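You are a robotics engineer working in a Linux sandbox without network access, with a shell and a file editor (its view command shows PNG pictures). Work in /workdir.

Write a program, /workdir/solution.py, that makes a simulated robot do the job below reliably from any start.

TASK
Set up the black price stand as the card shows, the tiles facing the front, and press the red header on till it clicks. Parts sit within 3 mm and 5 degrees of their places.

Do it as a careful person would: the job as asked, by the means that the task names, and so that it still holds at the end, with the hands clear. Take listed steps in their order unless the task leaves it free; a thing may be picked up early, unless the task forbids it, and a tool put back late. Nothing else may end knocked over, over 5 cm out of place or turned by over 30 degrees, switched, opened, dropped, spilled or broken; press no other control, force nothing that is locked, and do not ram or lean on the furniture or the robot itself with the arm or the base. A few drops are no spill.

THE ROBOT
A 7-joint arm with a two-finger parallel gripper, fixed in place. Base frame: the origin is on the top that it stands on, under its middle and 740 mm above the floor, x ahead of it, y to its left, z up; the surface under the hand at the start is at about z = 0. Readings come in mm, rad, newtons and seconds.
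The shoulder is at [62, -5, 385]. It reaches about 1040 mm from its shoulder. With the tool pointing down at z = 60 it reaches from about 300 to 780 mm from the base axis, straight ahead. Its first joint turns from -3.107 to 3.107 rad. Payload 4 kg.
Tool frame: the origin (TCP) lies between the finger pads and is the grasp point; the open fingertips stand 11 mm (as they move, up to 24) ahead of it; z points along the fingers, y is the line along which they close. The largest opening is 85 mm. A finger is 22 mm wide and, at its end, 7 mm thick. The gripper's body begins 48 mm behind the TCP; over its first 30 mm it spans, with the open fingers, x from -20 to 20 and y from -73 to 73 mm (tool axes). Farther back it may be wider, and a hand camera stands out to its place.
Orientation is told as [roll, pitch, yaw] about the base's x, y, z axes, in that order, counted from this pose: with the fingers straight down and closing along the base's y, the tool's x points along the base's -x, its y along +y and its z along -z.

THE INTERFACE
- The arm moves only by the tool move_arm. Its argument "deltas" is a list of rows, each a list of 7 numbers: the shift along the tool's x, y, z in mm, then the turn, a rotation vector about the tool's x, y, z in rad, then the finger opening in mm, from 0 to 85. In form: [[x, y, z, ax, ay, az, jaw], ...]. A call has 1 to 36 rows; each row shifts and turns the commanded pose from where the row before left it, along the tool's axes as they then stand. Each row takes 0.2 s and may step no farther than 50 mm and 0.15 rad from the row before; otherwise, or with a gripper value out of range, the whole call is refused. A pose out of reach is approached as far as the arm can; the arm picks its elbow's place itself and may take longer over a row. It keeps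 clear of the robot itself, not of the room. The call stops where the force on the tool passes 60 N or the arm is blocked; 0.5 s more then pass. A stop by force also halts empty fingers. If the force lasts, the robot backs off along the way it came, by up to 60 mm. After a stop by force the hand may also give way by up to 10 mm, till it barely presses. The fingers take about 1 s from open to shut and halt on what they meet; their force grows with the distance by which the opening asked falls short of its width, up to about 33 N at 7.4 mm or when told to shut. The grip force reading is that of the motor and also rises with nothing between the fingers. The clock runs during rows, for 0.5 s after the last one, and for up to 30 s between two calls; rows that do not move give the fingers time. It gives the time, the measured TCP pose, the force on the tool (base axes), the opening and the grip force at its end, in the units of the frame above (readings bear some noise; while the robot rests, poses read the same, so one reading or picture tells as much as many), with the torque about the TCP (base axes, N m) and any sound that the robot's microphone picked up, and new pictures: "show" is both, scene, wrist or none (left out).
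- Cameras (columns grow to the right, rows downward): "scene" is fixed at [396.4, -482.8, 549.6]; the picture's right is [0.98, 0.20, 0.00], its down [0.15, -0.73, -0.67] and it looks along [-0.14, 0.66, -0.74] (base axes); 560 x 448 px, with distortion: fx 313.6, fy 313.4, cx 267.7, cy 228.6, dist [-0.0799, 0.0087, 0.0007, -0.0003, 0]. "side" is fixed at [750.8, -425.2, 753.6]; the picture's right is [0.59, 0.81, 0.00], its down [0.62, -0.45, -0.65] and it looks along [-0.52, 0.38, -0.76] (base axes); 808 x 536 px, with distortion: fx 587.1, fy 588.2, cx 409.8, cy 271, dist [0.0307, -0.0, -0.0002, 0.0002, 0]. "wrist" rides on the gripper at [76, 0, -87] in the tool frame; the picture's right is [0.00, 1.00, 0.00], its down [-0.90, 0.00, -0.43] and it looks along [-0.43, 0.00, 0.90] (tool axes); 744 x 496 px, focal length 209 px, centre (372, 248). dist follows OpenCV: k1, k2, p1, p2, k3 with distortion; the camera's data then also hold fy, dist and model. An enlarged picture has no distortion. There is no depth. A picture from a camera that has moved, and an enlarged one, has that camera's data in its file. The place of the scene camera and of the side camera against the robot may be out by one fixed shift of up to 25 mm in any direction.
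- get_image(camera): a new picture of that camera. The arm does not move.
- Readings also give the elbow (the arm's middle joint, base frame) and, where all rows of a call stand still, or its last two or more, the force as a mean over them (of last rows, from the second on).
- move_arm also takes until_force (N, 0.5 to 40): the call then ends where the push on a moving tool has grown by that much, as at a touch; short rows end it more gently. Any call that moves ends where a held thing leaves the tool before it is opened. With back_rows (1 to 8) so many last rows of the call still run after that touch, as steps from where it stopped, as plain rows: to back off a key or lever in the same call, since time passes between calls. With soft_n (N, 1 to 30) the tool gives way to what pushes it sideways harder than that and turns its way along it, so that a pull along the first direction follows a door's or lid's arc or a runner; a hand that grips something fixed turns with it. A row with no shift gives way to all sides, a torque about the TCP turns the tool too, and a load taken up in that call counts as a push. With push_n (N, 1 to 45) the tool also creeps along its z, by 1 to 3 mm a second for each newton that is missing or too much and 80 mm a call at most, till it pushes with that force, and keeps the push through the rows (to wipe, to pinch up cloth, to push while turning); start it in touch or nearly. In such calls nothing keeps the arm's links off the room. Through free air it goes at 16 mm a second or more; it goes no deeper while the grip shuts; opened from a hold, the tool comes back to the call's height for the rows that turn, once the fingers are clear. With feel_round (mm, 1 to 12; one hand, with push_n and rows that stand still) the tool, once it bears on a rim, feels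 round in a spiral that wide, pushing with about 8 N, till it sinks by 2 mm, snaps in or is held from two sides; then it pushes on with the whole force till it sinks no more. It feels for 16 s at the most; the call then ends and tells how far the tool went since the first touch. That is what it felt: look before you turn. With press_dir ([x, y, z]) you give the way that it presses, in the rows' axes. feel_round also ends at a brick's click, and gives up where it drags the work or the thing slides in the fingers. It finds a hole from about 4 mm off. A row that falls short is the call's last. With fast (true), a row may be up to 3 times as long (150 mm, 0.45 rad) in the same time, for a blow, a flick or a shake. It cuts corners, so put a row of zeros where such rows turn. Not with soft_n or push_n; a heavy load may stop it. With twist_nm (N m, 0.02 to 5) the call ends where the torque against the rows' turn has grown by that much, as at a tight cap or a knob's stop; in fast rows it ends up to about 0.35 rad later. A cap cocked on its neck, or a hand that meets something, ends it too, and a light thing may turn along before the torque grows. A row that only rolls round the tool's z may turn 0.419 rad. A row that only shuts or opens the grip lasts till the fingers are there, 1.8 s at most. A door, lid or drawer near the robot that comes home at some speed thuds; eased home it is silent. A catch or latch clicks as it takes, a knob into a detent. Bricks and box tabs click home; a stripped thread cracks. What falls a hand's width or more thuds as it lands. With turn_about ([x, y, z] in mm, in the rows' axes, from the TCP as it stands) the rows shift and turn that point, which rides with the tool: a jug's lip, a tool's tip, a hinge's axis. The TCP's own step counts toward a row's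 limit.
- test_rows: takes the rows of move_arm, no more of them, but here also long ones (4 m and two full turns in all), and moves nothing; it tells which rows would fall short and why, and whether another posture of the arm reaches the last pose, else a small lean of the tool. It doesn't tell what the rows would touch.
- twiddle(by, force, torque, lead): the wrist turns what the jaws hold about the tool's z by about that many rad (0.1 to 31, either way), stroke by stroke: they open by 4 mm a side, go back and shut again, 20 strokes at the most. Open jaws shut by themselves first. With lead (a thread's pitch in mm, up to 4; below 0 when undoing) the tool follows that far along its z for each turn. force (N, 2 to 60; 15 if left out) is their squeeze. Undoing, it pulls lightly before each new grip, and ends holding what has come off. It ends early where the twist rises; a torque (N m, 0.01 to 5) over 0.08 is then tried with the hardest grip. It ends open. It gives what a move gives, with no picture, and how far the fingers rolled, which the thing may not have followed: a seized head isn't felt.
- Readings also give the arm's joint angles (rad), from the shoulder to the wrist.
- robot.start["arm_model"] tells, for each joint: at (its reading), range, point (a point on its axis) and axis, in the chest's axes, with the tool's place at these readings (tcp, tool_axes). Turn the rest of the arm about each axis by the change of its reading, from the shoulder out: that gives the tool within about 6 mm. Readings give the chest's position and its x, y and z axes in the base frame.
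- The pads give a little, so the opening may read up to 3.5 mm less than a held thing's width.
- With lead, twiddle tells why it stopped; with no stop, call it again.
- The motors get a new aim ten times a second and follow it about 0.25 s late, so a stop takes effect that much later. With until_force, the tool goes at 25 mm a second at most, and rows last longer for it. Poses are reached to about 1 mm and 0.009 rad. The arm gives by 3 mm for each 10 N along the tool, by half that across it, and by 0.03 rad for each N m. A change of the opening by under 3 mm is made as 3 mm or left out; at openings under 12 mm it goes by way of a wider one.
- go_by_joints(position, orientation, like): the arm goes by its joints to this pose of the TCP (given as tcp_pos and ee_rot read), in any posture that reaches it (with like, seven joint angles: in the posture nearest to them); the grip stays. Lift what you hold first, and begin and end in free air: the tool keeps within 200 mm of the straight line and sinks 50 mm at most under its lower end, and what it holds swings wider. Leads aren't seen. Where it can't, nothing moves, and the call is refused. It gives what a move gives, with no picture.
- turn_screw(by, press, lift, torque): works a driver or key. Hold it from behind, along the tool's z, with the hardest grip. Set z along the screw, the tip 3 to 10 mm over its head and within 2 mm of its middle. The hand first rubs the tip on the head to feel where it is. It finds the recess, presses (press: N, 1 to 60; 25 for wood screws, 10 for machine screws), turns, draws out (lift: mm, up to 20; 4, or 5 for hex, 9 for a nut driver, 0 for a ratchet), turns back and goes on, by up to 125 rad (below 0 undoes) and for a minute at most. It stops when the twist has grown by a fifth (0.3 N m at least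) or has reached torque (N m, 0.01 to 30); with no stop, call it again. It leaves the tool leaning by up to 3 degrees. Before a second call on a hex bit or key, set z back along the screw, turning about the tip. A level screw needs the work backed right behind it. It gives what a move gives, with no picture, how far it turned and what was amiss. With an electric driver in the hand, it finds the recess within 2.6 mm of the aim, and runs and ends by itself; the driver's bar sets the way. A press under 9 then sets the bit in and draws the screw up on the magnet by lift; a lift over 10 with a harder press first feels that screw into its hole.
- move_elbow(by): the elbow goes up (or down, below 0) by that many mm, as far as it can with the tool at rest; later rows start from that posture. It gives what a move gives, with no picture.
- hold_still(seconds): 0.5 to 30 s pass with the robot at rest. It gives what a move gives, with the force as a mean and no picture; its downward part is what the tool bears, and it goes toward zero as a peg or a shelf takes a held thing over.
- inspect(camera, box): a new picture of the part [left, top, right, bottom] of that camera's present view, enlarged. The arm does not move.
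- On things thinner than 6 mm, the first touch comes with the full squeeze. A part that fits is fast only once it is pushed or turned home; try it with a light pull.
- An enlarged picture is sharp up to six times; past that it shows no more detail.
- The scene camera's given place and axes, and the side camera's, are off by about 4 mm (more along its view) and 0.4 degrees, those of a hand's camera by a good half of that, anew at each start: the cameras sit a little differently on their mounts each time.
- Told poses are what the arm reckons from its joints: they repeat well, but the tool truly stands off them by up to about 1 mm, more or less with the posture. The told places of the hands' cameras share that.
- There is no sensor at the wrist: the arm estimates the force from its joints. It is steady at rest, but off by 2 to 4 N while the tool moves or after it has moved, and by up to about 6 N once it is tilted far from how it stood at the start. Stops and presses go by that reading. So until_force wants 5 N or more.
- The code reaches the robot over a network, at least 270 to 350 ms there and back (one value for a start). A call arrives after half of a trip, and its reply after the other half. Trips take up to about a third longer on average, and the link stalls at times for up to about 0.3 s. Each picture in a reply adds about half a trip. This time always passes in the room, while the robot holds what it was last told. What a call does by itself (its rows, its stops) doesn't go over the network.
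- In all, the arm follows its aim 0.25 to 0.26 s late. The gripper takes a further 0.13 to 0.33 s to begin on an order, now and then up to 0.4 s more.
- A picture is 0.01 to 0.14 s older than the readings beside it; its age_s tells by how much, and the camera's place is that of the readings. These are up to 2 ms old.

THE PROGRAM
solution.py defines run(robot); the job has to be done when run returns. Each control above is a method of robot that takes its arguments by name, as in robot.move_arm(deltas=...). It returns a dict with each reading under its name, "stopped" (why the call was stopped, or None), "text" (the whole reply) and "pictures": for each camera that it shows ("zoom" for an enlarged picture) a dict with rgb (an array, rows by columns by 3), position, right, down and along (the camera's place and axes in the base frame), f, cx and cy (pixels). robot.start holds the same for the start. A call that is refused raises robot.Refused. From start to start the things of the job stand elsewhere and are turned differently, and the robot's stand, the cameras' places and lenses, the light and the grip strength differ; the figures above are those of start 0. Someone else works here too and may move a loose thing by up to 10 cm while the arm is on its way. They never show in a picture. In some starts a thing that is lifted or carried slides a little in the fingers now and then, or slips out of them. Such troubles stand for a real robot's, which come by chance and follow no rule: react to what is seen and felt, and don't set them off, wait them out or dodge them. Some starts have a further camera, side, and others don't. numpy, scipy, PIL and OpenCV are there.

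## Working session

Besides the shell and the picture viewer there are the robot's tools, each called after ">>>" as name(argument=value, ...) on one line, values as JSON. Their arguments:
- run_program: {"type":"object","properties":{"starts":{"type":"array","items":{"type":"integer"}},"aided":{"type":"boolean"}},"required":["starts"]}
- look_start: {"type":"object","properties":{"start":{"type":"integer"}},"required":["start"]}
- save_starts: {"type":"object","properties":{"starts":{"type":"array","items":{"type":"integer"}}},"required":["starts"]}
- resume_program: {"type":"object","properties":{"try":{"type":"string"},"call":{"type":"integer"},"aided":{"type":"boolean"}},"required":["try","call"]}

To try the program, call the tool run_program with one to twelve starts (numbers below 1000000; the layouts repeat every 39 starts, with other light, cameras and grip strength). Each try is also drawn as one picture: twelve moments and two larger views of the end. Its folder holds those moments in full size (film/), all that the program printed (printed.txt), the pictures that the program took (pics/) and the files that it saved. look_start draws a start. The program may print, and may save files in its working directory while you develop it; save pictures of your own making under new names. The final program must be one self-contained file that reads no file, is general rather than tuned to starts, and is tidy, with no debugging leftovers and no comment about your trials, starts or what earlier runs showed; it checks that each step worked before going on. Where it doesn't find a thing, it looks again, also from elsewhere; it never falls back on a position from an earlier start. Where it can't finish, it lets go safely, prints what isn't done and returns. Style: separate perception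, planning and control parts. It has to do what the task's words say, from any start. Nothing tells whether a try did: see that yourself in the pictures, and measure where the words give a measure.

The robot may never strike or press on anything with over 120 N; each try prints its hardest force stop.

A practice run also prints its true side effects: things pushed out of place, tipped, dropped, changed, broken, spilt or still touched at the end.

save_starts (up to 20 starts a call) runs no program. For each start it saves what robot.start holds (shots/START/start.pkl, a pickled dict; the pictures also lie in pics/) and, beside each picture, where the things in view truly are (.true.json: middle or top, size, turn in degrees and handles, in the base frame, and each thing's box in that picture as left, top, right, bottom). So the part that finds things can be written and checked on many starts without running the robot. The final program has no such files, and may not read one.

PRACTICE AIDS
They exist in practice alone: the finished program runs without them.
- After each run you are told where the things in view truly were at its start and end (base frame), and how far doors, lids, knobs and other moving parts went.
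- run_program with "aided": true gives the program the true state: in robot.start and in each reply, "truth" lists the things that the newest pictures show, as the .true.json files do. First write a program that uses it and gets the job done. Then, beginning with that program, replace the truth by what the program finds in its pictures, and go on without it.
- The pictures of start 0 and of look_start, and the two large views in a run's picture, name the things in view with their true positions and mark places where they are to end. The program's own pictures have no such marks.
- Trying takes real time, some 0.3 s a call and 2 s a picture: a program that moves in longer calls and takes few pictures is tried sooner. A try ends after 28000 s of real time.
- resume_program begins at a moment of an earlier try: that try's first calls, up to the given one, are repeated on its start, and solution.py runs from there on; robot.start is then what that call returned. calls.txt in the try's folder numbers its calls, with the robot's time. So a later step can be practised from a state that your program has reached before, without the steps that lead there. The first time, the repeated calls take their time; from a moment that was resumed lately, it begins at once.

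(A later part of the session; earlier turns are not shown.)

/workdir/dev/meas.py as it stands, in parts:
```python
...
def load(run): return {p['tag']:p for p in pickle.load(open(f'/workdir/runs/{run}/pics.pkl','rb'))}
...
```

```bash
cd /workdir && cat src/2_perception.py
```

```text
# ======================================================================================
# Perception
# ======================================================================================

def sample(image, pixels):
    """The image at pixel positions (rows, columns, 2)."""
    maps = np.clip(pixels - 0.5, -1e4, 1e4).astype(np.float32)
    return cv2.remap(image, maps, None, cv2.INTER_LINEAR, borderMode=cv2.BORDER_REPLICATE)


def camera_pose(picture):
    return frame_of_axes(*(picture[key] for key in ("position", "right", "down", "along")))


class Lens:
    """The wrist camera: its field of view, its told mount and the mount as calibrated."""

    def __init__(self, picture, tool):
        self.f, self.centre = picture["f"], np.array([picture["cx"], picture["cy"]])
        self.size = np.array(picture["rgb"].shape[1::-1])
        self.told = inverse(tool) @ camera_pose(picture)
        self.mount = self.told.copy()

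    def pixels(self, in_tool):
        local = carry(inverse(self.mount), in_tool)
        return self.centre + self.f * local[..., :2] / np.maximum(local[..., 2:], 1e-3)

    def shows(self, in_tool, hand, border=12):
        pixels = self.pixels(in_tool)
        inside = ((pixels > border) & (pixels < self.size - border)).all(-1)
        return inside & ~hand.hide(in_tool, self.mount[:3, 3])


class View:
    """A picture of the wrist camera, whole or enlarged."""

    def __init__(self, picture, lens, opening):
        self.rgb = picture["rgb"].astype(np.float32)
        self.tones = np.sqrt(cv2.GaussianBlur(self.rgb, (0, 0), 0.6))
        self.f, self.centre = picture["f"], np.array([picture["cx"], picture["cy"]])
        self.size = np.array(self.rgb.shape[1::-1])
        self.lens, self.tool = lens, camera_pose(picture) @ inverse(lens.told)
        self.hand = hand_boxes(opening).at(self.tool)

    @property
    def camera(self):
        return self.tool @ self.lens.mount

    @property
    def eye(self):
        return self.camera[:3, 3]

    def local(self, points):
        local = carry(inverse(self.camera), points)
        local[..., 2] = np.maximum(local[..., 2], 1e-3)
        return local

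    def pixels(self, points):
        local = self.local(points)
        return self.centre + self.f * local[..., :2] / local[..., 2:]

    def shows(self, points, blockers, hand_margin=2.0):
        pixels = self.pixels(points)
        inside = ((pixels > 2) & (pixels < self.size - 2)).all(-1)
        return inside & ~(blockers + self.hand.grown(hand_margin)).hide(points, self.eye)

    def flatten(self, plane, half_x, half_y, step=0.25):
        """The picture of a rectangle in the x-y plane of `plane`, as seen squarely."""
        xs, ys = np.meshgrid(np.arange(-half_x, half_x, step), np.arange(half_y, -half_y, -step))
        return sample(self.rgb, self.pixels(carry(plane, np.dstack([xs, ys, 0 * xs]))))

    def sharpness(self, plane, half_x, half_y, blockers):
        """Pixels per mm, the worse way, with which such a rectangle is seen; 0 if it is not."""
        grid = itertools.product(np.linspace(-half_x, half_x, 5), (-half_y, 0, half_y), [1.0])
        if not self.shows(carry(plane, np.array(list(grid))), blockers).all():
            return 0.0
        middle = plane[:3, 3]
        facing = unit(self.eye - middle) @ plane[:3, 2]
        return max(facing, 0.0) * self.f / np.linalg.norm(self.eye - middle)


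# ---- Coarse search: colours and outlines, laid out on level planes -------------------

def colour_maps(view, blockers):
    """How red, wooden, dark and plain each pixel is, and whether it shows the table's things."""
    width, height = view.size
    columns, rows = np.meshgrid(np.arange(2, width, 4), np.arange(2, height, 4))
    rays = np.dstack([(np.dstack([columns, rows]) - view.centre) / view.f, np.ones(rows.shape)])
    rays = rays @ view.camera[:3, :3].T
    ground = view.eye + rays * (view.eye[2] / np.maximum(-rays[..., 2:], 0.05))
    free = ~(blockers + view.hand.grown(2)).hide(ground, view.eye)
    coarse = view.rgb[2::4, 2::4][free | (free.sum() < 50)]
    low, high = np.percentile(coarse.sum(1), [45, 85])
    white = np.median(coarse[(coarse.sum(1) >= low) & (coarse.sum(1) <= high)], axis=0)
    r, g, b = np.moveaxis((view.rgb + 6) / (white + 6), 2, 0)
    redness, yellowness = (r - g) / r, (g - b) / r
    warmth = yellowness / np.maximum(redness, 0.05)
    red = ramp(redness, 0.14, 0.3) * ramp(warmth, 0.3, 0.15)
    wood = ramp(redness, 0.08, 0.16) * ramp(redness, 0.6, 0.5) * ramp(warmth, 0.1, 0.3)
    dark = ramp(np.maximum(r, g), 0.68, 0.42) * ramp(redness, 0.2, 0.1)
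    plain = 1 - np.maximum.reduce([red, wood, dark])
    free = cv2.erode(cv2.resize(free.astype(np.float32), (width, height)), np.ones((3, 3)))
    return np.dstack([red, wood, dark, plain]).astype(np.float32) * 2 - 1, free


RED, WOOD, DARK, PLAIN, SIDE_X, SIDE_Y = range(6)


def patch(kind, weight, xs, ys, plane):
    """Probes (x, y, z, kind, weight) on a grid in the x-y plane of `plane`."""
    points = carry(plane, np.array(list(itertools.product(xs, ys, [0.0]))))
    return [(*point, kind, weight / len(points)) for point in points]


def top_probes(half_x, half_y, z, kind, margin):
    """A level top of one colour: its inside, its outline and the other colour round it."""
    plane, xs, ys = frame(z * Z), np.linspace(-half_x, half_x, 10), np.linspace(-half_y, half_y, 4)
    share = half_x / (half_x + half_y)
    return (patch(kind, 0.35, 0.92 * xs, (-0.65 * half_y, 0.65 * half_y), plane)
            + patch(kind, -0.1, 0.8 * xs[::3], (-half_y - margin, half_y + margin), plane)
            + patch(kind, -0.1, (-half_x - margin, half_x + margin), 0.6 * ys[::3], plane)
            + patch(SIDE_Y, 0.3 * share + 0.075, 0.9 * xs, (-half_y, half_y), plane)
            + patch(SIDE_X, 0.375 - 0.3 * share, (-half_x, half_x), 0.7 * ys, plane))


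STAND_PROBES = top_probes(120, 37.5, STAND_TOP, DARK, 25)
HOLDER_PROBES = top_probes(70, 62.5, HOLDER_TOP, WOOD, 20)
CARD_PROBES = (patch(RED, 0.2, np.linspace(-190, 190, 9), [268], CARD_FACE)
               + patch(PLAIN, 0.1, np.linspace(-190, 190, 7), [215], CARD_FACE)
               + patch(RED, 0.25, (-145, -120, -95, 95, 120, 145), [183], CARD_FACE)
               + patch(PLAIN, 0.15, (-190, 190), (55, 183), CARD_FACE)
               + patch(DARK, 0.25, (-155, -120, -85, 85, 120, 155), [55], CARD_FACE)
               + patch(PLAIN, 0.05, np.linspace(-190, 190, 7), [8], CARD_FACE))


class Search:
    """Scores every place and yaw of a thing within a square of the table."""

    def __init__(self, views, middle, half, step, blockers):
        self.step, self.pad = step, int(np.ceil(240 / step))
        count = int(half / step) + self.pad
        self.xs, self.ys = (c + step * np.arange(-count, count + 1) for c in middle[:2])
        self.views = [(view, *colour_maps(view, blockers)) for view in views]
        self.layers = {}

    def layer(self, z):
        """At height z: the four colour maps, then the edge maps of twelve directions."""
        if z not in self.layers:
            xs, ys = np.meshgrid(self.xs, self.ys)
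            points = np.dstack([xs, ys, np.full(xs.shape, float(z))])
            total = np.zeros((16, *xs.shape), np.float32)
            weights = np.full(xs.shape, 0.1, np.float32)
            for view, colours, free in self.views:
                pixels = view.pixels(points)
                weight = sample(free, pixels) * ((pixels > 0) & (pixels < view.size)).all(-1)
                blur = 0.4 * self.step * view.f / (view.eye[2] - z + 1e-3)
                tones = sample(cv2.GaussianBlur(view.tones, (0, 0), np.clip(blur, 0.3, 5)), pixels)
                slope_x, slope_y = (cv2.Sobel(tones, -1, i, 1 - i, scale=0.25) for i in (1, 0))
                slopes = [np.linalg.norm(slope_x * np.float32(np.cos(a)) + slope_y * np.float32(np.sin(a)),
                                         axis=2) for a in np.arange(12) * np.pi / 12]
                sides = [np.maximum(s - t, 0) / (s + 0.7) for s, t in zip(slopes, np.roll(slopes, 6, 0))]
                total += weight * np.concatenate([np.moveaxis(sample(colours, pixels), 2, 0),
                                                  2 * np.array(sides) - 0.5])
                weights += weight
            self.layers[z] = total / weights
        return self.layers[z]

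    def peaks(self, probes, count, turn=np.pi):
        """The best (score, level pose) of the thing that the probes describe."""
        pad, size = self.pad, len(self.xs) - 2 * self.pad
        reach = max(np.hypot(probe[0], probe[1]) for probe in probes)
        yaws = np.linspace(0, turn, int(turn * reach / self.step / 1.2), endpoint=False)
        scores = np.zeros((len(yaws), size, size), np.float32)
        for score, yaw in zip(scores, yaws):
            cos, sin = np.cos(yaw), np.sin(yaw)
            for x, y, z, kind, weight in probes:
                if kind >= SIDE_X:
                    kind = SIDE_X + (round(yaw * 12 / np.pi) + 6 * (kind - SIDE_X)) % 12
                column = pad + round((x * cos - y * sin) / self.step)
                row = pad + round((x * sin + y * cos) / self.step)
                score += np.float32(weight) * self.layer(round(z))[kind, row:row + size, column:column + size]
        peaks = []
        for _ in range(count):
            k, row, column = np.unravel_index(scores.argmax(), scores.shape)
            peaks.append((scores[k, row, column], level(self.xs[column + pad], self.ys[row + pad], yaws[k])))
            same = np.abs((yaws - yaws[k] + turn / 2) % turn - turn / 2) < 0.4
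            near = int(0.2 * reach / self.step) + 1
            scores[same, max(row - near, 0):row + near + 1, max(column - near, 0):column + near + 1] = -9
        return peaks


# ---- Fine measurement: a shape's edges are drawn onto the edges in the pictures ------

ON_TABLE = np.array([20, 20, 0.05, 2e-4, 2e-4, 0.2])
ON_TABLE_AS_SEEN = np.array([20, 20, 1.0, 0.003, 0.003, 0.2])
MOUNT_SLACK = np.array([2.0, 2.0, 2.0, 0.004, 0.004, 0.004])


class Fit:
    """One shape being measured. `slack` is how far its pose may differ from the guess, as three
    shifts and three turns about the axes of the pose `axes`."""

    def __init__(self, shape, pose, slack, blockers, axes=np.eye(4), hand_margin=2.0):
        self.shape, self.guess, self.slack = shape, pose, slack
        self.blockers, self.axes, self.hand_margin = blockers, axes[:3, :3], hand_margin
        self.twist, self.match, self.seen = np.zeros(6), 0.0, 0

    @property
    def pose(self):
        pose = frame(turn=self.axes @ self.twist[3:]) @ self.guess
        pose[:3, 3] = self.guess[:3, 3] + self.axes @ self.twist[:3]
        return pose

    def visible_pieces(self, view):
        pose = self.pose
        pieces = carry(pose, self.shape.pieces)
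        normals = self.shape.faces @ pose[:3, :3].T
        facing = (normals @ unit(view.eye - pieces[:, 2])[..., None])[..., 0].max(1) > 0.05
        blockers = self.blockers + self.shape.solids.at(pose).grown(-0.4)
        keep = facing & view.shows(pieces[:, ::2], blockers, self.hand_margin).all(1)
        keep &= np.linalg.norm(view.pixels(pieces[:, 4]) - view.pixels(pieces[:, 0]), axis=1) > 1.5
        return pieces[keep]

    def observe(self, view, reach):
        """For each visible piece of edge: its middle, the way in which a shift of it shows, how
        far the picture's edge lies that way, that edge's strength and the size of a pixel."""
        pieces = self.visible_pieces(view)
        if len(pieces) == 0:
            return None
        pixels, local = view.pixels(pieces), view.local(pieces[:, 2])
        normals = unit(pixels[:, 4] - pixels[:, 0])[:, ::-1] * (-1, 1)
        scale = view.f / local[:, 2]
        span = np.maximum(reach * scale, 3.0)
        offsets = span[:, None] * np.linspace(-1, 1, 41)
        spots = pixels[:, :, None] + (offsets[..., None] * normals[:, None])[:, None]
        profiles = sample(view.tones, spots.reshape(-1, 41, 2)).reshape(-1, 5, 41, 3).mean(1)
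        steps = np.linalg.norm(profiles[:, 2:] - profiles[:, :-2], axis=2)
        steps *= np.maximum(20 / span, 1)[:, None]
        ridge = (steps[:, 1:-1] >= steps[:, :-2]) & (steps[:, 1:-1] > steps[:, 2:])
        merit = ridge * steps[:, 1:-1] / (steps[:, 1:-1] + 1.5) * np.exp(-np.linspace(-1, 1, 37) ** 2)
        rows, best = np.arange(len(pieces)), merit.argmax(1)
        before, top, after = (steps[rows, best + i] for i in range(3))
        between = np.clip((before - after) / np.minimum(2 * (before + after - 2 * top), -1e-6), -1, 1)
        found = offsets[rows, best + 2] + between * span / 20
        ways = np.column_stack([normals, -(normals * local[:, :2]).sum(1) / local[:, 2]])
        return pieces[:, 2], ways @ view.camera[:3, :3].T, found / scale, top * ridge[rows, best], 1 / scale


def align(fits, views, reaches=(6, 4, 2.5, 1.5, 1.0), lens=None):
    """Refines the fits' poses together, and with `lens` the camera's mount as well. Afterwards
    a fit's `match` is the share of its visible edges that the pictures bear out."""
    slack = np.concatenate([fit.slack for fit in fits] + [MOUNT_SLACK if lens else np.full(6, 1e-9)])
    mount_twist, mount = np.zeros(6), lens.mount.copy() if lens else None
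    for reach in reaches:
        blocks = []
        for (k, fit), view in itertools.product(enumerate(fits), views):
            observed = fit.observe(view, reach)
            if observed is not None:
                points, ways, found, strength, pixel = observed
                slopes = np.zeros((len(points), len(slack)))
                for first, sign, pivot, axes in ((6 * k, 1, fit.pose[:3, 3], fit.axes),
                                                 (len(slack) - 6, -1, view.eye, view.camera[:3, :3])):
                    slopes[:, first:first + 3] = sign * ways @ axes
                    slopes[:, first + 3:first + 6] = sign * np.cross(points - pivot, ways) @ axes
                blocks.append((slopes, found, strength, pixel, np.full(len(points), k)))
        if not blocks:
            return
        slopes, found, strength, pixel, owner = (np.concatenate(column) for column in zip(*blocks))
        twist = np.concatenate([fit.twist for fit in fits] + [mount_twist])
        noise, step = np.hypot(0.5 * pixel, 0.3), np.zeros(len(slack))
        for width in (1.0, 0.5, 0.25, 0.25, 0.25):
            miss = (found - slopes @ step) / np.maximum(width * reach, noise)
            weights = ramp(strength, 0.15, 1.0) / (1 + miss ** 2) / noise ** 2
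            normal = slopes.T @ (weights[:, None] * slopes) + np.diag(slack ** -2.0)
            step = np.linalg.solve(normal, slopes.T @ (weights * found) - twist / slack ** 2)
        borne_out = (strength > 0.3) & (np.abs(found - slopes @ step) < np.maximum(0.8, 0.8 * pixel))
        for k, fit in enumerate(fits):
            fit.twist = fit.twist + step[6 * k:6 * k + 6]
            fit.seen = int((owner == k).sum())
            fit.match = borne_out[owner == k].sum() / max(fit.seen, 8)
        if lens:
            mount_twist = mount_twist + step[-6:]
            lens.mount = mount @ frame(mount_twist[:3], mount_twist[3:])


def measure(shape, pose, slack, blockers, views, reaches=(6, 4, 2.5, 1.5, 1.0), **options):
    fit = Fit(shape, pose, slack, blockers, **options)
    align([fit], views, reaches)
    return fit


# ---- Reading print -------------------------------------------------------------------

def ink_of(flat, stroke):
    """How much darker than the paper round it each pixel is, from 0 to 1."""
    grey = cv2.GaussianBlur(flat.mean(2), (0, 0), 1.0)
    paper = cv2.morphologyEx(grey, cv2.MORPH_CLOSE, np.ones((stroke, stroke), np.uint8))
    return 1 - grey / np.maximum(paper, 1)


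def glyph_in(flat, stroke):
    """The dark sign on a flattened picture, as (scaled ink, aspect); None if that is blank."""
    ink = ink_of(flat, stroke)
    count, labels, stats, _ = cv2.connectedComponentsWithStats(
        (ink > max(0.2, 0.45 * np.percentile(ink, 99.5))).astype(np.uint8))
    height, width = ink.shape
    inner = [i for i, (x, y, w, h, area) in enumerate(stats)
             if i and area > 0.004 * ink.size and min(x, y, width - x - w, height - y - h) > 0]
    rows, columns = np.nonzero(np.isin(labels, inner))
    if len(rows) < 0.015 * ink.size:
        return None
    sign = ink[rows.min():rows.max() + 1, columns.min():columns.max() + 1]
    scaled = cv2.GaussianBlur(cv2.resize(sign, (24, 24), interpolation=cv2.INTER_AREA), (0, 0), 0.9)
    return unit((scaled - scaled.mean()).ravel()), sign.shape[1] / sign.shape[0]


def likeness(one, two):
    return one[0] @ two[0] - 0.3 * abs(np.log(one[1] / two[1]))


def sharpest(views, plane, half_x, half_y, blockers):
    """The best flattened picture of a rectangle, or None if no view shows it well."""
    grades = [view.sharpness(plane, half_x, half_y, blockers) for view in views]
    if not grades or max(grades) < 0.55:
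        return None
    return views[int(np.argmax(grades))].flatten(plane, half_x, half_y)


def read_card(card, views, blockers):
    """The signs that the card shows, from left to right; None for one that can't be read."""
    flats = [sharpest(views, card.pose @ cell, 28, 38, blockers) for cell in CARD_CELLS]
    return [None if flat is None else glyph_in(flat, 61) for flat in flats]


def read_tile(pose, views, blockers):
    """A tile's pose with its printed face as the front, and the signs read on its face and on its
    top. None if the views do not tell."""
    sides = [pose, pose @ HALF_TURN]
    flats = [sharpest(views, side @ TILE_FACE, 18.5, 23, blockers) for side in sides]
    glyphs = [None if flat is None else glyph_in(flat, 41) for flat in flats]
    fronts = [i for i in (0, 1) if glyphs[i]] or [
        i for i in (0, 1) if flats[i] is None and flats[1 - i] is not None]
    if len(fronts) != 1:
        return None
    front = sides[fronts[0]]
    top = sharpest(views, front @ TILE_TOP, 19, 6.5, blockers)
    signs = [sign for sign in (glyphs[fronts[0]], None if top is None else glyph_in(top, 17)) if sign]
    return (front, signs) if signs else None


def lettering(flat):
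    """How much bright print the middle of a flattened strip has, against its blank ends."""
    grey = cv2.GaussianBlur(flat[..., :2].mean(2), (0, 0), 1.5)
    ground = cv2.morphologyEx(grey, cv2.MORPH_OPEN, np.ones((1, 61), np.uint8))
    bright = (grey - ground) / (ground + 20)
    left, one, two, right = np.array_split(bright, 4, axis=1)
    return np.percentile([one, two], 92) - np.percentile([left, right], 92)


def stand_front(pose, views, blockers):
    """The stand's pose with its lettered side as the front; None if the views do not tell."""
    sides = [pose, pose @ HALF_TURN]
    flats = [sharpest(views, side @ STAND_FRONT, 80, 8, blockers) for side in sides]
    marks = [None if flat is None else lettering(flat) for flat in flats]
    for i in (0, 1):
        mine, other = marks[i], marks[1 - i]
        if mine is not None and mine > 0.15 + (other or 0):
            return sides[i]
        if mine is None and other is not None and other < 0.06:
            return sides[i]
    return None


def header_upright(pose, views, blockers):
    """The header's pose with its two holes in the underside; None if the views do not tell."""
    sides, depths = [pose, pose @ frame(turn=np.pi * X)], []
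    for side in sides:
        holes = [sharpest(views, side @ HEADER_UNDERSIDE @ frame(x * X), 9, 9, blockers)
                 for x in (-POST_X, POST_X)]
        reds = [cv2.GaussianBlur(flat[..., 0], (0, 0), 3) for flat in holes if flat is not None]
        depths.append(np.mean([1 - red[24:48, 24:48].min() / np.median(red) for red in reds]) if reds else None)
    for i in (0, 1):
        mine, other = depths[i], depths[1 - i]
        if mine is not None and mine > 0.2 + (other or 0):
            return sides[i]
        if mine is None and other is not None and other < 0.12:
            return sides[i]
    return None
```

```bash
cd /workdir && cat dev/kin.py dev/base.py dev/show.py mont.py; cat solution.py | head -150
```

```text
class Kin:
    def __init__(s,start):
        m=start['arm_model']; A=np.array(start['chest axes']).T; o=np.array(start['chest position'])
        s.at=np.array(m['at']); s.lo,s.hi=np.array(m['range']).T
        s.pt=np.array(m['point'])@A.T+o; ax=np.array(m['axis'])@A.T; s.ax=ax/np.linalg.norm(ax,axis=1)[:,None]
        s.tcp=A@m['tcp']+o; s.R=Rot.from_matrix(A@np.array(m['tool_axes']).T).as_matrix()
        s.K=np.array([np.cross(np.eye(3),a) for a in s.ax]); s.K2=s.K@s.K
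    def fk(s,q):
        d=np.asarray(q)-s.at
        E=np.eye(3)+np.sin(d)[:,None,None]*s.K+(1-np.cos(d))[:,None,None]*s.K2
        R=np.eye(3);t=np.zeros(3);P=np.empty((7,3));A=np.empty((7,3))
        for i in range(7):
            P[i]=R@s.pt[i]+t;A[i]=R@s.ax[i]
            R=R@E[i];t=P[i]-R@s.pt[i]
        return R@s.tcp+t,R@s.R,P,A
    def ik(s,p,R,q,margin=0.03,iters=80,j3=None):
        q=np.array(q,float)
        for _ in range(iters):
            p0,Rc,P,A=s.fk(q)
            e=np.r_[(p-p0)/300,Rot.from_matrix(R@Rc.T).as_rotvec()]
            if np.linalg.norm(e)<1e-3: return q
            J=np.r_[np.cross(A,p0-P).T/300,A.T]
            if j3 is not None: J[:,2]=0;q[2]=j3
            dq=J.T@np.linalg.solve(J@J.T+1e-3*np.eye(6),e)
            q=np.clip(q+dq*min(1,0.5/np.abs(dq).max()),s.lo+margin,s.hi-margin)
        return None
    def up(s,p,R):
        w=p-R[:,2]*310
        az=np.arctan2(w[1],w[0]-60)
        q=np.array([az,0.6,0,1.6,0,0.9,0])
        _,Rc,_,_=s.fk(q)
        M=Rc.T@R
        q[6]=np.clip(-np.arctan2(M[1,0]-M[0,1],M[0,0]+M[1,1]),-3,3)
        return s.ik(p,R,q,j3=0)
def euler(R): return [float(x) for x in Rot.from_matrix(R@R0).as_euler('xyz')]
import numpy as np, pickle, time
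from scipy.spatial.transform import Rotation as Rot
R0=np.diag([-1.,1,-1])
def rz(a): return Rot.from_rotvec([0,0,a]).as_matrix()
def ry(a): return Rot.from_rotvec([0,a,0]).as_matrix()
def rx(a): return Rot.from_rotvec([a,0,0]).as_matrix()
def pose_of(r): return np.array(r['tcp_pos'],float), Rot.from_euler('xyz',r['ee_rot']).as_matrix()@R0
def rows_to(p,R,p1,R1,jaw,step=40,turn=0.13):
    rv=Rot.from_matrix(R.T@R1).as_rotvec()
    n=max(1,int(np.ceil(max(np.linalg.norm(p1-p)/step,np.linalg.norm(rv)/turn))))
    rows=[];Rc=R
    for i in range(n):
        rows.append([*(Rc.T@(p1-p)/n),*(rv/n),jaw]); Rc=Rc@Rot.from_rotvec(rv/n).as_matrix()
    return [[float(x) for x in r] for r in rows]
class Arm:
    def __init__(s,robot):
        s.r=robot; s.last=robot.start; s.jaw=85; s.pics=[]
    def pose(s): return pose_of(s.last)
    def go(s,p1,R1,step=40,**k):
        p1=np.array(p1,float)
        rows=rows_to(*s.pose(),p1,R1,s.jaw,step)
        for i in range(0,len(rows),36):
            s.last=s.r.move_arm(deltas=rows[i:i+36],**k)
        p,R=s.pose()
        print('go',p1.round(1),'err',(p-p1).round(1),np.degrees(Rot.from_matrix(R@R1.T).as_rotvec()).round(2),s.last['stopped'],s.last['force'],s.last['joint angles'],s.last['time'])
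    def grip(s,j):
        s.jaw=j; s.last=s.r.move_arm(deltas=[[0,0,0,0,0,0,j]]); print('grip',j,s.last['gripper_width'],s.last['grasp_force'])
    def keep(s,tag,pic):
        pic=dict(pic);pic['tag']=tag;pic['tcp']=s.pose();pic['jaw']=s.last['gripper_width'];s.pics.append(pic);pickle.dump(s.pics,open('pics.pkl','wb'));return pic
    def shot(s,tag,cam='wrist'):
        return s.keep(tag,s.r.get_image(camera=cam)['pictures'][cam])
    def zoom(s,tag,box,cam='wrist'):
        return s.keep(tag,s.r.inspect(camera=cam,box=[int(b) for b in box])['pictures']['zoom'])
def proj(pic,P):
    d=np.atleast_2d(P)-pic['position']; z=d@pic['along']
    return np.c_[pic['cx']+pic['f']*(d@pic['right'])/z,pic['cy']+pic['f']*(d@pic['down'])/z]
def box_of(pic,P,m=6):
    u=proj(pic,P); h,w=pic['rgb'].shape[:2]
    return [max(0,u[:,0].min()-m),max(0,u[:,1].min()-m),min(w,u[:,0].max()+m),min(h,u[:,1].max()+m)]
def corners(c,R,size):
    return np.array([c+R@(np.array([i,j,k])*size/2) for i in(-1,1) for j in(-1,1) for k in(-1,1)])
import sys,pickle,cv2
sys.path.insert(0,'/workdir')
from mont import montage
P=pickle.load(open(sys.argv[1]+'/pics.pkl','rb'))
tags=sys.argv[4:]
sel=[p for p in P if not tags or p['tag'] in tags]
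montage([p['rgb'][...,::-1] for p in sel],int(sys.argv[2]),'/workdir/tmp/a.png',int(sys.argv[3]),[p['tag'] for p in sel])
import sys,cv2,numpy as np,glob,os
def montage(files,cols,out,w=None,labels=None):
    ims=[]
    for i,f in enumerate(files):
        im=cv2.imread(f) if isinstance(f,str) else f
        if im is None: continue
        if w: im=cv2.resize(im,(w,int(im.shape[0]*w/im.shape[1])),interpolation=cv2.INTER_AREA if w<im.shape[1] else cv2.INTER_CUBIC)
        im=im.copy()
        cv2.putText(im,labels[i] if labels else (f if isinstance(f,str) else str(i)),(3,14),0,0.5,(0,255,255),1)
        ims.append(im)
    H=max(i.shape[0] for i in ims);W=max(i.shape[1] for i in ims)
    rows=(len(ims)+cols-1)//cols
    M=np.zeros((rows*H,cols*W,3),np.uint8)
    for k,im in enumerate(ims):
        M[k//cols*H:k//cols*H+im.shape[0],k%cols*W:k%cols*W+im.shape[1]]=im
    cv2.imwrite(out,M)
if __name__=='__main__':
    montage(sys.argv[4:],int(sys.argv[2]),sys.argv[1],int(sys.argv[3]) or None)
import numpy as np, pickle, time
from scipy.spatial.transform import Rotation as Rot
R0=np.diag([-1.,1,-1])
def rz(a): return Rot.from_rotvec([0,0,a]).as_matrix()
def ry(a): return Rot.from_rotvec([0,a,0]).as_matrix()
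def rx(a): return Rot.from_rotvec([a,0,0]).as_matrix()
def pose_of(r): return np.array(r['tcp_pos'],float), Rot.from_euler('xyz',r['ee_rot']).as_matrix()@R0
def rows_to(p,R,p1,R1,jaw,step=40,turn=0.13):
    rv=Rot.from_matrix(R.T@R1).as_rotvec()
    n=max(1,int(np.ceil(max(np.linalg.norm(p1-p)/step,np.linalg.norm(rv)/turn))))
    rows=[];Rc=R
    for i in range(n):
        rows.append([*(Rc.T@(p1-p)/n),*(rv/n),jaw]); Rc=Rc@Rot.from_rotvec(rv/n).as_matrix()
    return [[float(x) for x in r] for r in rows]
class Arm:
    def __init__(s,robot):
        s.r=robot; s.last=robot.start; s.jaw=85; s.pics=[]
    def pose(s): return pose_of(s.last)
    def go(s,p1,R1,step=40,**k):
        p1=np.array(p1,float)
        rows=rows_to(*s.pose(),p1,R1,s.jaw,step)
        for i in range(0,len(rows),36):
            s.last=s.r.move_arm(deltas=rows[i:i+36],**k)
        p,R=s.pose()
        print('go',p1.round(1),'err',(p-p1).round(1),np.degrees(Rot.from_matrix(R@R1.T).as_rotvec()).round(2),s.last['stopped'],s.last['force'],s.last['joint angles'],s.last['time'])
    def grip(s,j):
        s.jaw=j; s.last=s.r.move_arm(deltas=[[0,0,0,0,0,0,j]]); print('grip',j,s.last['gripper_width'],s.last['grasp_force'])
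    def keep(s,tag,pic):
        pic=dict(pic);pic['tag']=tag;pic['tcp']=s.pose();pic['jaw']=s.last['gripper_width'];s.pics.append(pic);pickle.dump(s.pics,open('pics.pkl','wb'));return pic
    def shot(s,tag,cam='wrist'):
        return s.keep(tag,s.r.get_image(camera=cam)['pictures'][cam])
    def zoom(s,tag,box,cam='wrist'):
        return s.keep(tag,s.r.inspect(camera=cam,box=[int(b) for b in box])['pictures']['zoom'])
def proj(pic,P):
    d=np.atleast_2d(P)-pic['position']; z=d@pic['along']
    return np.c_[pic['cx']+pic['f']*(d@pic['right'])/z,pic['cy']+pic['f']*(d@pic['down'])/z]
def box_of(pic,P,m=6):
    u=proj(pic,P); h,w=pic['rgb'].shape[:2]
    return [max(0,u[:,0].min()-m),max(0,u[:,1].min()-m),min(w,u[:,0].max()+m),min(h,u[:,1].max()+m)]
def corners(c,R,size):
    return np.array([c+R@(np.array([i,j,k])*size/2) for i in(-1,1) for j in(-1,1) for k in(-1,1)])
class Kin:
    def __init__(s,start):
        m=start['arm_model']; A=np.array(start['chest axes']).T; o=np.array(start['chest position'])
        s.at=np.array(m['at']); s.lo,s.hi=np.array(m['range']).T
        s.pt=np.array(m['point'])@A.T+o; ax=np.array(m['axis'])@A.T; s.ax=ax/np.linalg.norm(ax,axis=1)[:,None]
        s.tcp=A@m['tcp']+o; s.R=Rot.from_matrix(A@np.array(m['tool_axes']).T).as_matrix()
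        s.K=np.array([np.cross(np.eye(3),a) for a in s.ax]); s.K2=s.K@s.K
    def fk(s,q):
        d=np.asarray(q)-s.at
        E=np.eye(3)+np.sin(d)[:,None,None]*s.K+(1-np.cos(d))[:,None,None]*s.K2
        R=np.eye(3);t=np.zeros(3);P=np.empty((7,3));A=np.empty((7,3))
        for i in range(7):
            P[i]=R@s.pt[i]+t;A[i]=R@s.ax[i]
            R=R@E[i];t=P[i]-R@s.pt[i]
        return R@s.tcp+t,R@s.R,P,A
    def ik(s,p,R,q,margin=0.03,iters=80,j3=None):
        q=np.array(q,float)
        for _ in range(iters):
            p0,Rc,P,A=s.fk(q)
            e=np.r_[(p-p0)/300,Rot.from_matrix(R@Rc.T).as_rotvec()]
            if np.linalg.norm(e)<1e-3: return q
            J=np.r_[np.cross(A,p0-P).T/300,A.T]
            if j3 is not None: J[:,2]=0;q[2]=j3
            dq=J.T@np.linalg.solve(J@J.T+1e-3*np.eye(6),e)
            q=np.clip(q+dq*min(1,0.5/np.abs(dq).max()),s.lo+margin,s.hi-margin)
        return None
    def up(s,p,R):
        w=p-R[:,2]*310
        az=np.arctan2(w[1],w[0]-60)
        q=np.array([az,0.6,0,1.6,0,0.9,0])
        _,Rc,_,_=s.fk(q)
        M=Rc.T@R
        q[6]=np.clip(-np.arctan2(M[1,0]-M[0,1],M[0,0]+M[1,1]),-3,3)
        return s.ik(p,R,q,j3=0)
def euler(R): return [float(x) for x in Rot.from_matrix(R@R0).as_euler('xyz')]
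def wrap(a): return (a+np.pi)%(2*np.pi)-np.pi
def yaw_of(R): return np.arctan2(-R[0,1],R[1,1])
def travel(a,p1,R1,**k):
    p,R=a.pose(); p1=np.array(p1,float)
    rel=lambda p,R: wrap(yaw_of(R)-np.arctan2(p[1],p[0]-60)-np.pi)
    d=rel(p1,R1)-rel(p,R)+wrap(np.arctan2(p1[1],p1[0]-60)-np.arctan2(p[1],p[0]-60))
    if abs(d)>2.5:
        a.go((p+p1)/2,rz(yaw_of(R)+d/2)@R0)
    a.go(p1,R1,**k)
def elbow_up(a,k,p,R):
    q=k.up(np.array(p,float),R)
    a.last=a.r.go_by_joints(position=[float(x) for x in p],orientation=euler(R),like=[float(x) for x in q])
    print('gbj',q.round(2),a.last['text'])
STD=('time','tcp_pos','ee_rot','force','wrist_torque','gripper_width','grasp_force','joint','elbow','chest')
def run(robot):
    a=Arm(robot); k=Kin(robot.start)
    Rt=rz(np.radians(-140))@R0; cur=np.array([433,48,170.])
    def mv(t,step=40,pad=0,**kw):
        nonlocal cur
        t=np.array(t,float);r=robot.move_arm(deltas=rows_to(cur,Rt,t,Rt,0,step)+[[0,0,0,0,0,0,0]]*pad,**kw);cur=t
        print(t[2].round(1),r['tcp_pos'],r['force'],r['wrist_torque'],[l[:60] for l in r['text'].split('\n') if not l.startswith(STD)],[k for k in r if not k.startswith(STD)]);return r
    mv([433.3,48,120],10)
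    r=mv([433.3,48,98],1,until_force=8);cur=np.array([433.3,48,r['tcp_pos'][2]])
    for i in range(10):
        r=mv(cur-[0,0,2],.5)
    mv(cur+[0,0,19],3)
    for i in range(3):
        r=mv(cur+[0,0,1.5],.5)
    a.last=robot.hold_still(seconds=.5)
    a.grip(45);a.go([433,48,190],Rt);a.shot('end')
    a.zoom('s',[200,200,400,340],'scene')
```

View /workdir/start0/pics/000_side.png

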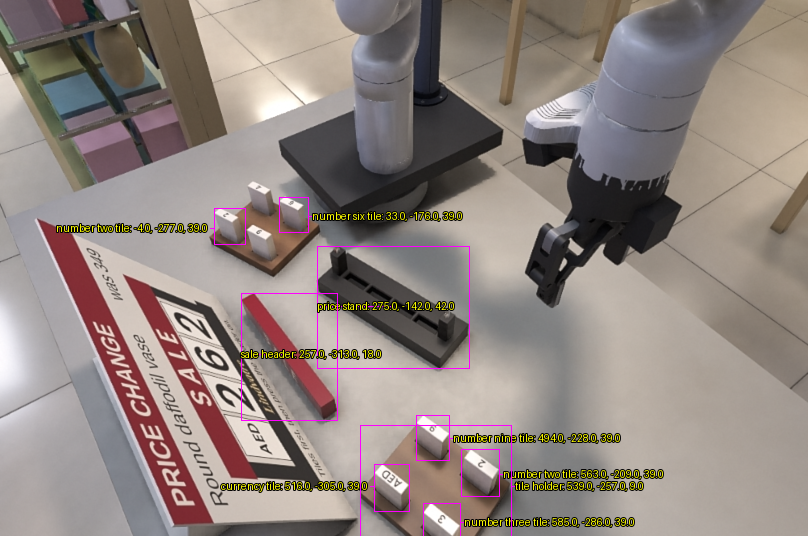

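```bash
cd /workdir && cat > dev/layouts.py <<'EOF'
import json,glob,numpy as np
def truth(n):
    d={}
    for f in glob.glob(f'/workdir/shots/{n}/pics/*.true.json'):
        j=json.load(open(f))
        for t in (j if isinstance(j,list) else j.get('things',j.get('truth'))):
            d[t['name']]=t
    return d
if __name__=='__main__':
    for n in range(39):
        if n==29: continue
        d=truth(n)
        if n==0: print(json.dumps(d)[:2500])
        def s(k): 
            t=d.get(k)
            return '-' if t is None else '%4d,%4d,%4d'%(t['centre'][0],t['centre'][1],t['yaw'])
        print(n,len(d),[ (k[:6],s(k)) for k in d if 'stand' in k or 'header' in k or 'card' in k])
EOF
python3 dev/layouts.py
```

```text
{"price stand": {"name": "price stand", "centre": [275.0, -142.0, 42.0], "size": [240.0, 75.0, 84.0], "yaw": -163.0, "tilt": 0, "foot_top_z": [0.0, 84.0], "box": [184, 240, 309, 291]}, "currency tile": {"name": "currency tile", "centre": [516.0, -305.0, 39.0], "size": [40.0, 14.0, 60.0], "yaw": -164.0, "tilt": 0, "foot_top_z": [9.0, 69.0], "box": [352, 354, 388, 377]}, "number two tile": {"name": "number two tile", "centre": [-4.0, -277.0, 39.0], "size": [40.0, 14.0, 60.0], "yaw": -158.0, "tilt": 0, "foot_top_z": [9.0, 69.0], "box": [65, 276, 101, 301]}, "number six tile": {"name": "number six tile", "centre": [33.0, -176.0, 39.0], "size": [40.0, 14.0, 60.0], "yaw": -158.0, "tilt": 0, "foot_top_z": [9.0, 69.0], "box": [112, 239, 141, 262]}, "sale header": {"name": "sale header", "centre": [257.0, -313.0, 18.0], "size": [228.0, 22.0, 36.0], "yaw": -178.0, "tilt": 0, "foot_top_z": [0.0, 36.0], "box": [144, 321, 279, 366]}, "number nine tile": {"name": "number nine tile", "centre": [494.0, -228.0, 39.0], "size": [40.0, 14.0, 60.0], "yaw": -164.0, "tilt":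 0, "foot_top_z": [9.0, 69.0], "box": [342, 307, 374, 330]}, "number three tile": {"name": "number three tile", "centre": [585.0, -286.0, 39.0], "size": [40.0, 14.0, 60.0], "yaw": -164.0, "tilt": 0, "foot_top_z": [9.0, 69.0], "box": [395, 350, 433, 373]}, "tile holder": {"name": "tile holder", "centre": [539.0, -257.0, 9.0], "size": [140.0, 125.0, 18.0], "yaw": -164.0, "tilt": 0, "foot_top_z": [0.0, 18.0], "box": [330, 310, 434, 391]}}
0 8 [('price ', ' 275,-142,-163'), ('sale h', ' 257,-313,-178')]
1 9 [('price ', ' 433,  48,-140'), ('sale h', ' 533, -14,-148'), ('price ', ' 664,-124,-138')]
2 6 [('price ', ' 425,-189,-164'), ('sale h', ' 415,-329, 166')]
3 9 [('price ', ' 291,-268,-159'), ('sale h', ' 250,-380, 180'), ('price ', ' 298,-527, 173')]
4 5 [('price ', ' 521, 121,-146'), ('sale h', ' 589,  54,-132')]
5 7 [('price ', ' 346,  76, -39'), ('sale h', ' 374, 173, -48'), ('price ', ' 529, 233, -39')]
6 9 [('price ', ' 483, 124,-118'), ('sale h', ' 569,  23,-132'), ('price ', ' 744,  -6,-136')]
7 6 [('price ', ' 565,-175, 147'), ('sale h', ' 455,-266, 137'), ('price ', ' 397,-401, 134')]
8 9 [('price ', ' 467, 319,-139'), ('sale h', ' 401, 166,-171'), ('price ', ' 446,  13, 178')]
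9 8 [('price ', ' 543,-156, 122'), ('sale h', ' 383,-146, 137')]
10 8 [('price ', ' 463, 111,  40'), ('sale h', ' 431, 210,  47')]
11 9 [('price ', ' 268,-155,-173'), ('sale h', ' 272,-245,-176'), ('price ', ' 210,-433, 172')]
12 5 [('price ', ' 403,-255,  -2'), ('sale h', ' 334,-372,   7')]
13 8 [('price ', ' 489, 187,-147'), ('sale h', ' 560, 102,  42')]
14 6 [('price ', ' 511, 220,-158'), ('sale h', ' 629, 130,-133')]
15 9 [('price ', ' 381, 316,  -3'), ('sale h', ' 345, 189,-152')]
16 6 [('price ', ' 370,-191,  -8'), ('sale h', ' 334,-284,   1')]
17 9 [('price ', ' 385,-207, 162'), ('sale h', ' 366,-320,-180'), ('price ', ' 350,-485, 174')]
18 10 [('price ', ' 353, 252,   3'), ('sale h', ' 337, 351,   0'), ('price ', ' 411, 540,   7')]
19 6 [('price ', ' 343,-174, 179'), ('sale h', ' 406,-247,   0')]
20 9 [('price ', ' 249, 457, -87'), ('sale h', ' 350, 487, -86'), ('price ', ' 529, 538, -96')]
21 9 [('price ', ' 335,-161, 175'), ('sale h', ' 431,-287, -14'), ('price ', ' 375,-457, 178')]
22 9 [('price ', ' 313, 384, 107'), ('sale h', ' 181, 372,  84'), ('price ', '  13, 454,  87')]
23 9 [('price ', ' 506,  74,  21'), ('sale h', ' 406, 143,  48'), ('price ', ' 299, 262,  42')]
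24 5 [('price ', ' 291, 450, -96'), ('sale h', ' 382, 438, -96')]
25 9 [('price ', ' 356,-247,-172'), ('sale h', ' 350,-330, 180'), ('price ', ' 451,-476, 177')]
26 9 [('price ', ' 317,  39,-162'), ('sale h', ' 410, -56,-135'), ('price ', ' 599, -68,-130')]
27 7 [('price ', ' 326,  38,-135'), ('sale h', ' 399, -10,-139'), ('price ', ' 452,-159,-133')]
28 9 [('price ', ' 494, 313, 178'), ('sale h', ' 424, 173, 168'), ('price ', ' 443,   0, 180')]
30 9 [('price ', ' 460,  55,  39'), ('sale h', ' 319,  81,-125')]
31 8 [('price ', ' 335, 413,  81'), ('sale h', ' 195, 391,-105')]
32 7 [('price ', ' 275, 490, -88'), ('sale h', ' 377, 540, -88')]
33 6 [('price ', ' 446, 169,-133'), ('sale h', ' 482,  18,  58')]
34 8 [('price ', ' 515,-103, 170'), ('sale h', ' 556,-209,   8'), ('price ', ' 502,-375,-179')]
35 9 [('price ', ' 490, 308,-151'), ('sale h', ' 527, 168,-171'), ('price ', ' 531,   9, 180')]
36 8 [('price ', ' 468,-181,-159'), ('sale h', ' 429,-343, 160')]
37 9 [('price ', ' 445,-153, -12'), ('sale h', ' 440,-296,-175'), ('price ', ' 302,-435, 179')]
38 8 [('price ', ' 514, 100,  46'), ('sale h', ' 447, 188,  42')]
```

```bash
cd /workdir && cut -c1-220 runs/006_start1/printed.txt | head -50; python3 - <<'EOF'
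import pickle,numpy as np
print(np.__version__)
s=pickle.load(open('shots/0/start.pkl','rb'))
print([k for k in s]); print(s['arm_model']); print({k:(v if k!='rgb' else v.shape) for k,v in s['pictures']['wrist'].items()})
EOF
```

```text
gbj [ 0.36  0.33  0.    1.71 -0.    1.1  -2.1 ] time: 4.0
tcp_pos: [449.9, 149.7, 330.3]
ee_rot: [-0.004, -0.002, 1.412]
force: [-1.4, -0.8, -1.5]
wrist_torque: [0.12, -0.09, -0.05]
gripper_width: 85.1
grasp_force: 0.0
joint angles: [0.394, 0.33, 0.04, 1.714, -0.016, 1.096, -2.077]
elbow: [188.1, 47.0, 783.0]
chest position: [0.1, 0.1, 384.8]
chest axes: [[1.0, 0.0, 0.0], [0.0, 1.0, 0.0], [0.0, 0.0, 1.0]]
grip 85 85.1 0.1
gbj [ 0.36  0.33  0.    1.71 -0.    1.1  -0.53] time: 12.9
tcp_pos: [449.9, 149.4, 329.6]
ee_rot: [-0.002, 0.0, 2.983]
force: [-2.8, -0.7, -2.2]
wrist_torque: [0.14, -0.27, -0.09]
gripper_width: 85.1
grasp_force: 0.1
joint angles: [0.346, 0.333, -0.021, 1.71, 0.007, 1.098, -0.529]
elbow: [190.9, 42.1, 782.1]
chest position: [0.1, 0.1, 384.8]
chest axes: [[1.0, 0.0, 0.0], [0.0, 1.0, 0.0], [0.0, 0.0, 1.0]]
grip 85 85.1 0.0
grip 14 14.5 0.0
grip 85 85.1 0.1
gbj [ 0.26  0.96  0.    1.17 -0.    1.01  0.2 ] time: 25.7
tcp_pos: [651.4, 158.2, 148.6]
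ee_rot: [0.003, 0.0, -2.686]
force: [-0.9, 0.1, 0.5]
wrist_torque: [0.0, -0.15, -0.01]
gripper_width: 85.1
grasp_force: 0.1
joint angles: [0.258, 0.963, -0.007, 1.166, 0.009, 1.012, 0.188]
elbow: [395.0, 82.9, 625.1]
chest position: [0.1, 0.1, 384.8]
chest axes: [[1.0, 0.0, 0.0], [0.0, 1.0, 0.0], [0.0, 0.0, 1.0]]
grip 30 30.4 0.1
go [651. 158.  66.] err [-0.1  0.1  0.4] [ 0.31  0.02 -0.01] None [-1.3, -1.6, -1.0] [0.25, 1.087, -0.012, 1.19, 0.007, 0.862, 0.194] 30.1
grip 0 14.0 43.4
go [651. 158. 150.] err [0.2 0.2 1.1] [-0.21 -0.1   0.1 ] None [-0.6, -0.2, -2.2] [0.257, 0.96, -0.01, 1.164, 0.014, 1.016, 0.185] 33.7
gbj [ 0.21  0.66  0.    1.88 -0.    0.6   0.49] time: 37.7
tcp_pos: [485.7, 92.8, 149.8]
ee_rot: [0.0, -0.002, -2.44]
force: [0.0, -1.2, -2.5]
wrist_torque: [0.21, 0.09, -0.01]
gripper_width: 14.0
grasp_force: 42.5
joint angles: [0.204, 0.658, -0.012, 1.878, 0.016, 0.607, 0.475]
elbow: [313.1, 47.1, 718.2]
2.3.5
['stopped', 'text', 'time', 'tcp_pos', 'ee_rot', 'force', 'wrist_torque', 'gripper_width', 'grasp_force', 'joint angles', 'elbow', 'chest position', 'chest axes', 'pictures', 'arm_model']
{'at': [0.36722, 0.6147, 0.90583, 1.54374, -0.50161, 1.23063, -2.52183], 'range': [[-3.05433, 3.05433], [-2.19911, 2.19911], [-3.05433, 3.05433], [0.03491, 2.53073], [-3.05433, 3.05433], [-2.04204, 2.04204], [-3.05433, 3.05433]], 'point': [[60.0, 0.0, -128.3], [61.9, -5.0, 0.0], [177.5, 32.6, 171.9], [293.1, 81.3, 340.9], [455.5, -27.7, 268.4], [536.9, -85.6, 233.1], [536.9, -85.5, 65.6]], 'axis': [[0.0, 0.0, 1.0], [-0.3591, 0.9333, 0.0], [-0.5383, -0.2071, -0.8169], [0.3784, 0.8067, -0.4539], [-0.7673, 0.5477, 0.3337], [0.5808, 0.8141, -0.0007], [0.0003, 0.0006, 1.0]], 'slides': [False, False, False, False, False, False, False], 'tcp': [536.8, -85.6, -76.4], 'tool_axes':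 [[-1.0, -0.0001, 0.0003], [-0.0001, 1.0, -0.0006], [-0.0003, -0.0006, -1.0]]}
{'position': array([461.2, -85.4, 395.5]), 'right': array([ 8.e-04,  1.e+00, -9.e-04]), 'down': array([ 9.035e-01, -3.000e-04,  4.285e-01]), 'along': array([ 0.4285, -0.0012, -0.9035]), 'f': 209.3, 'cx': 372.0, 'cy': 248.0, 'age_s': 0.045, 'rgb': (496, 744, 3)}
```

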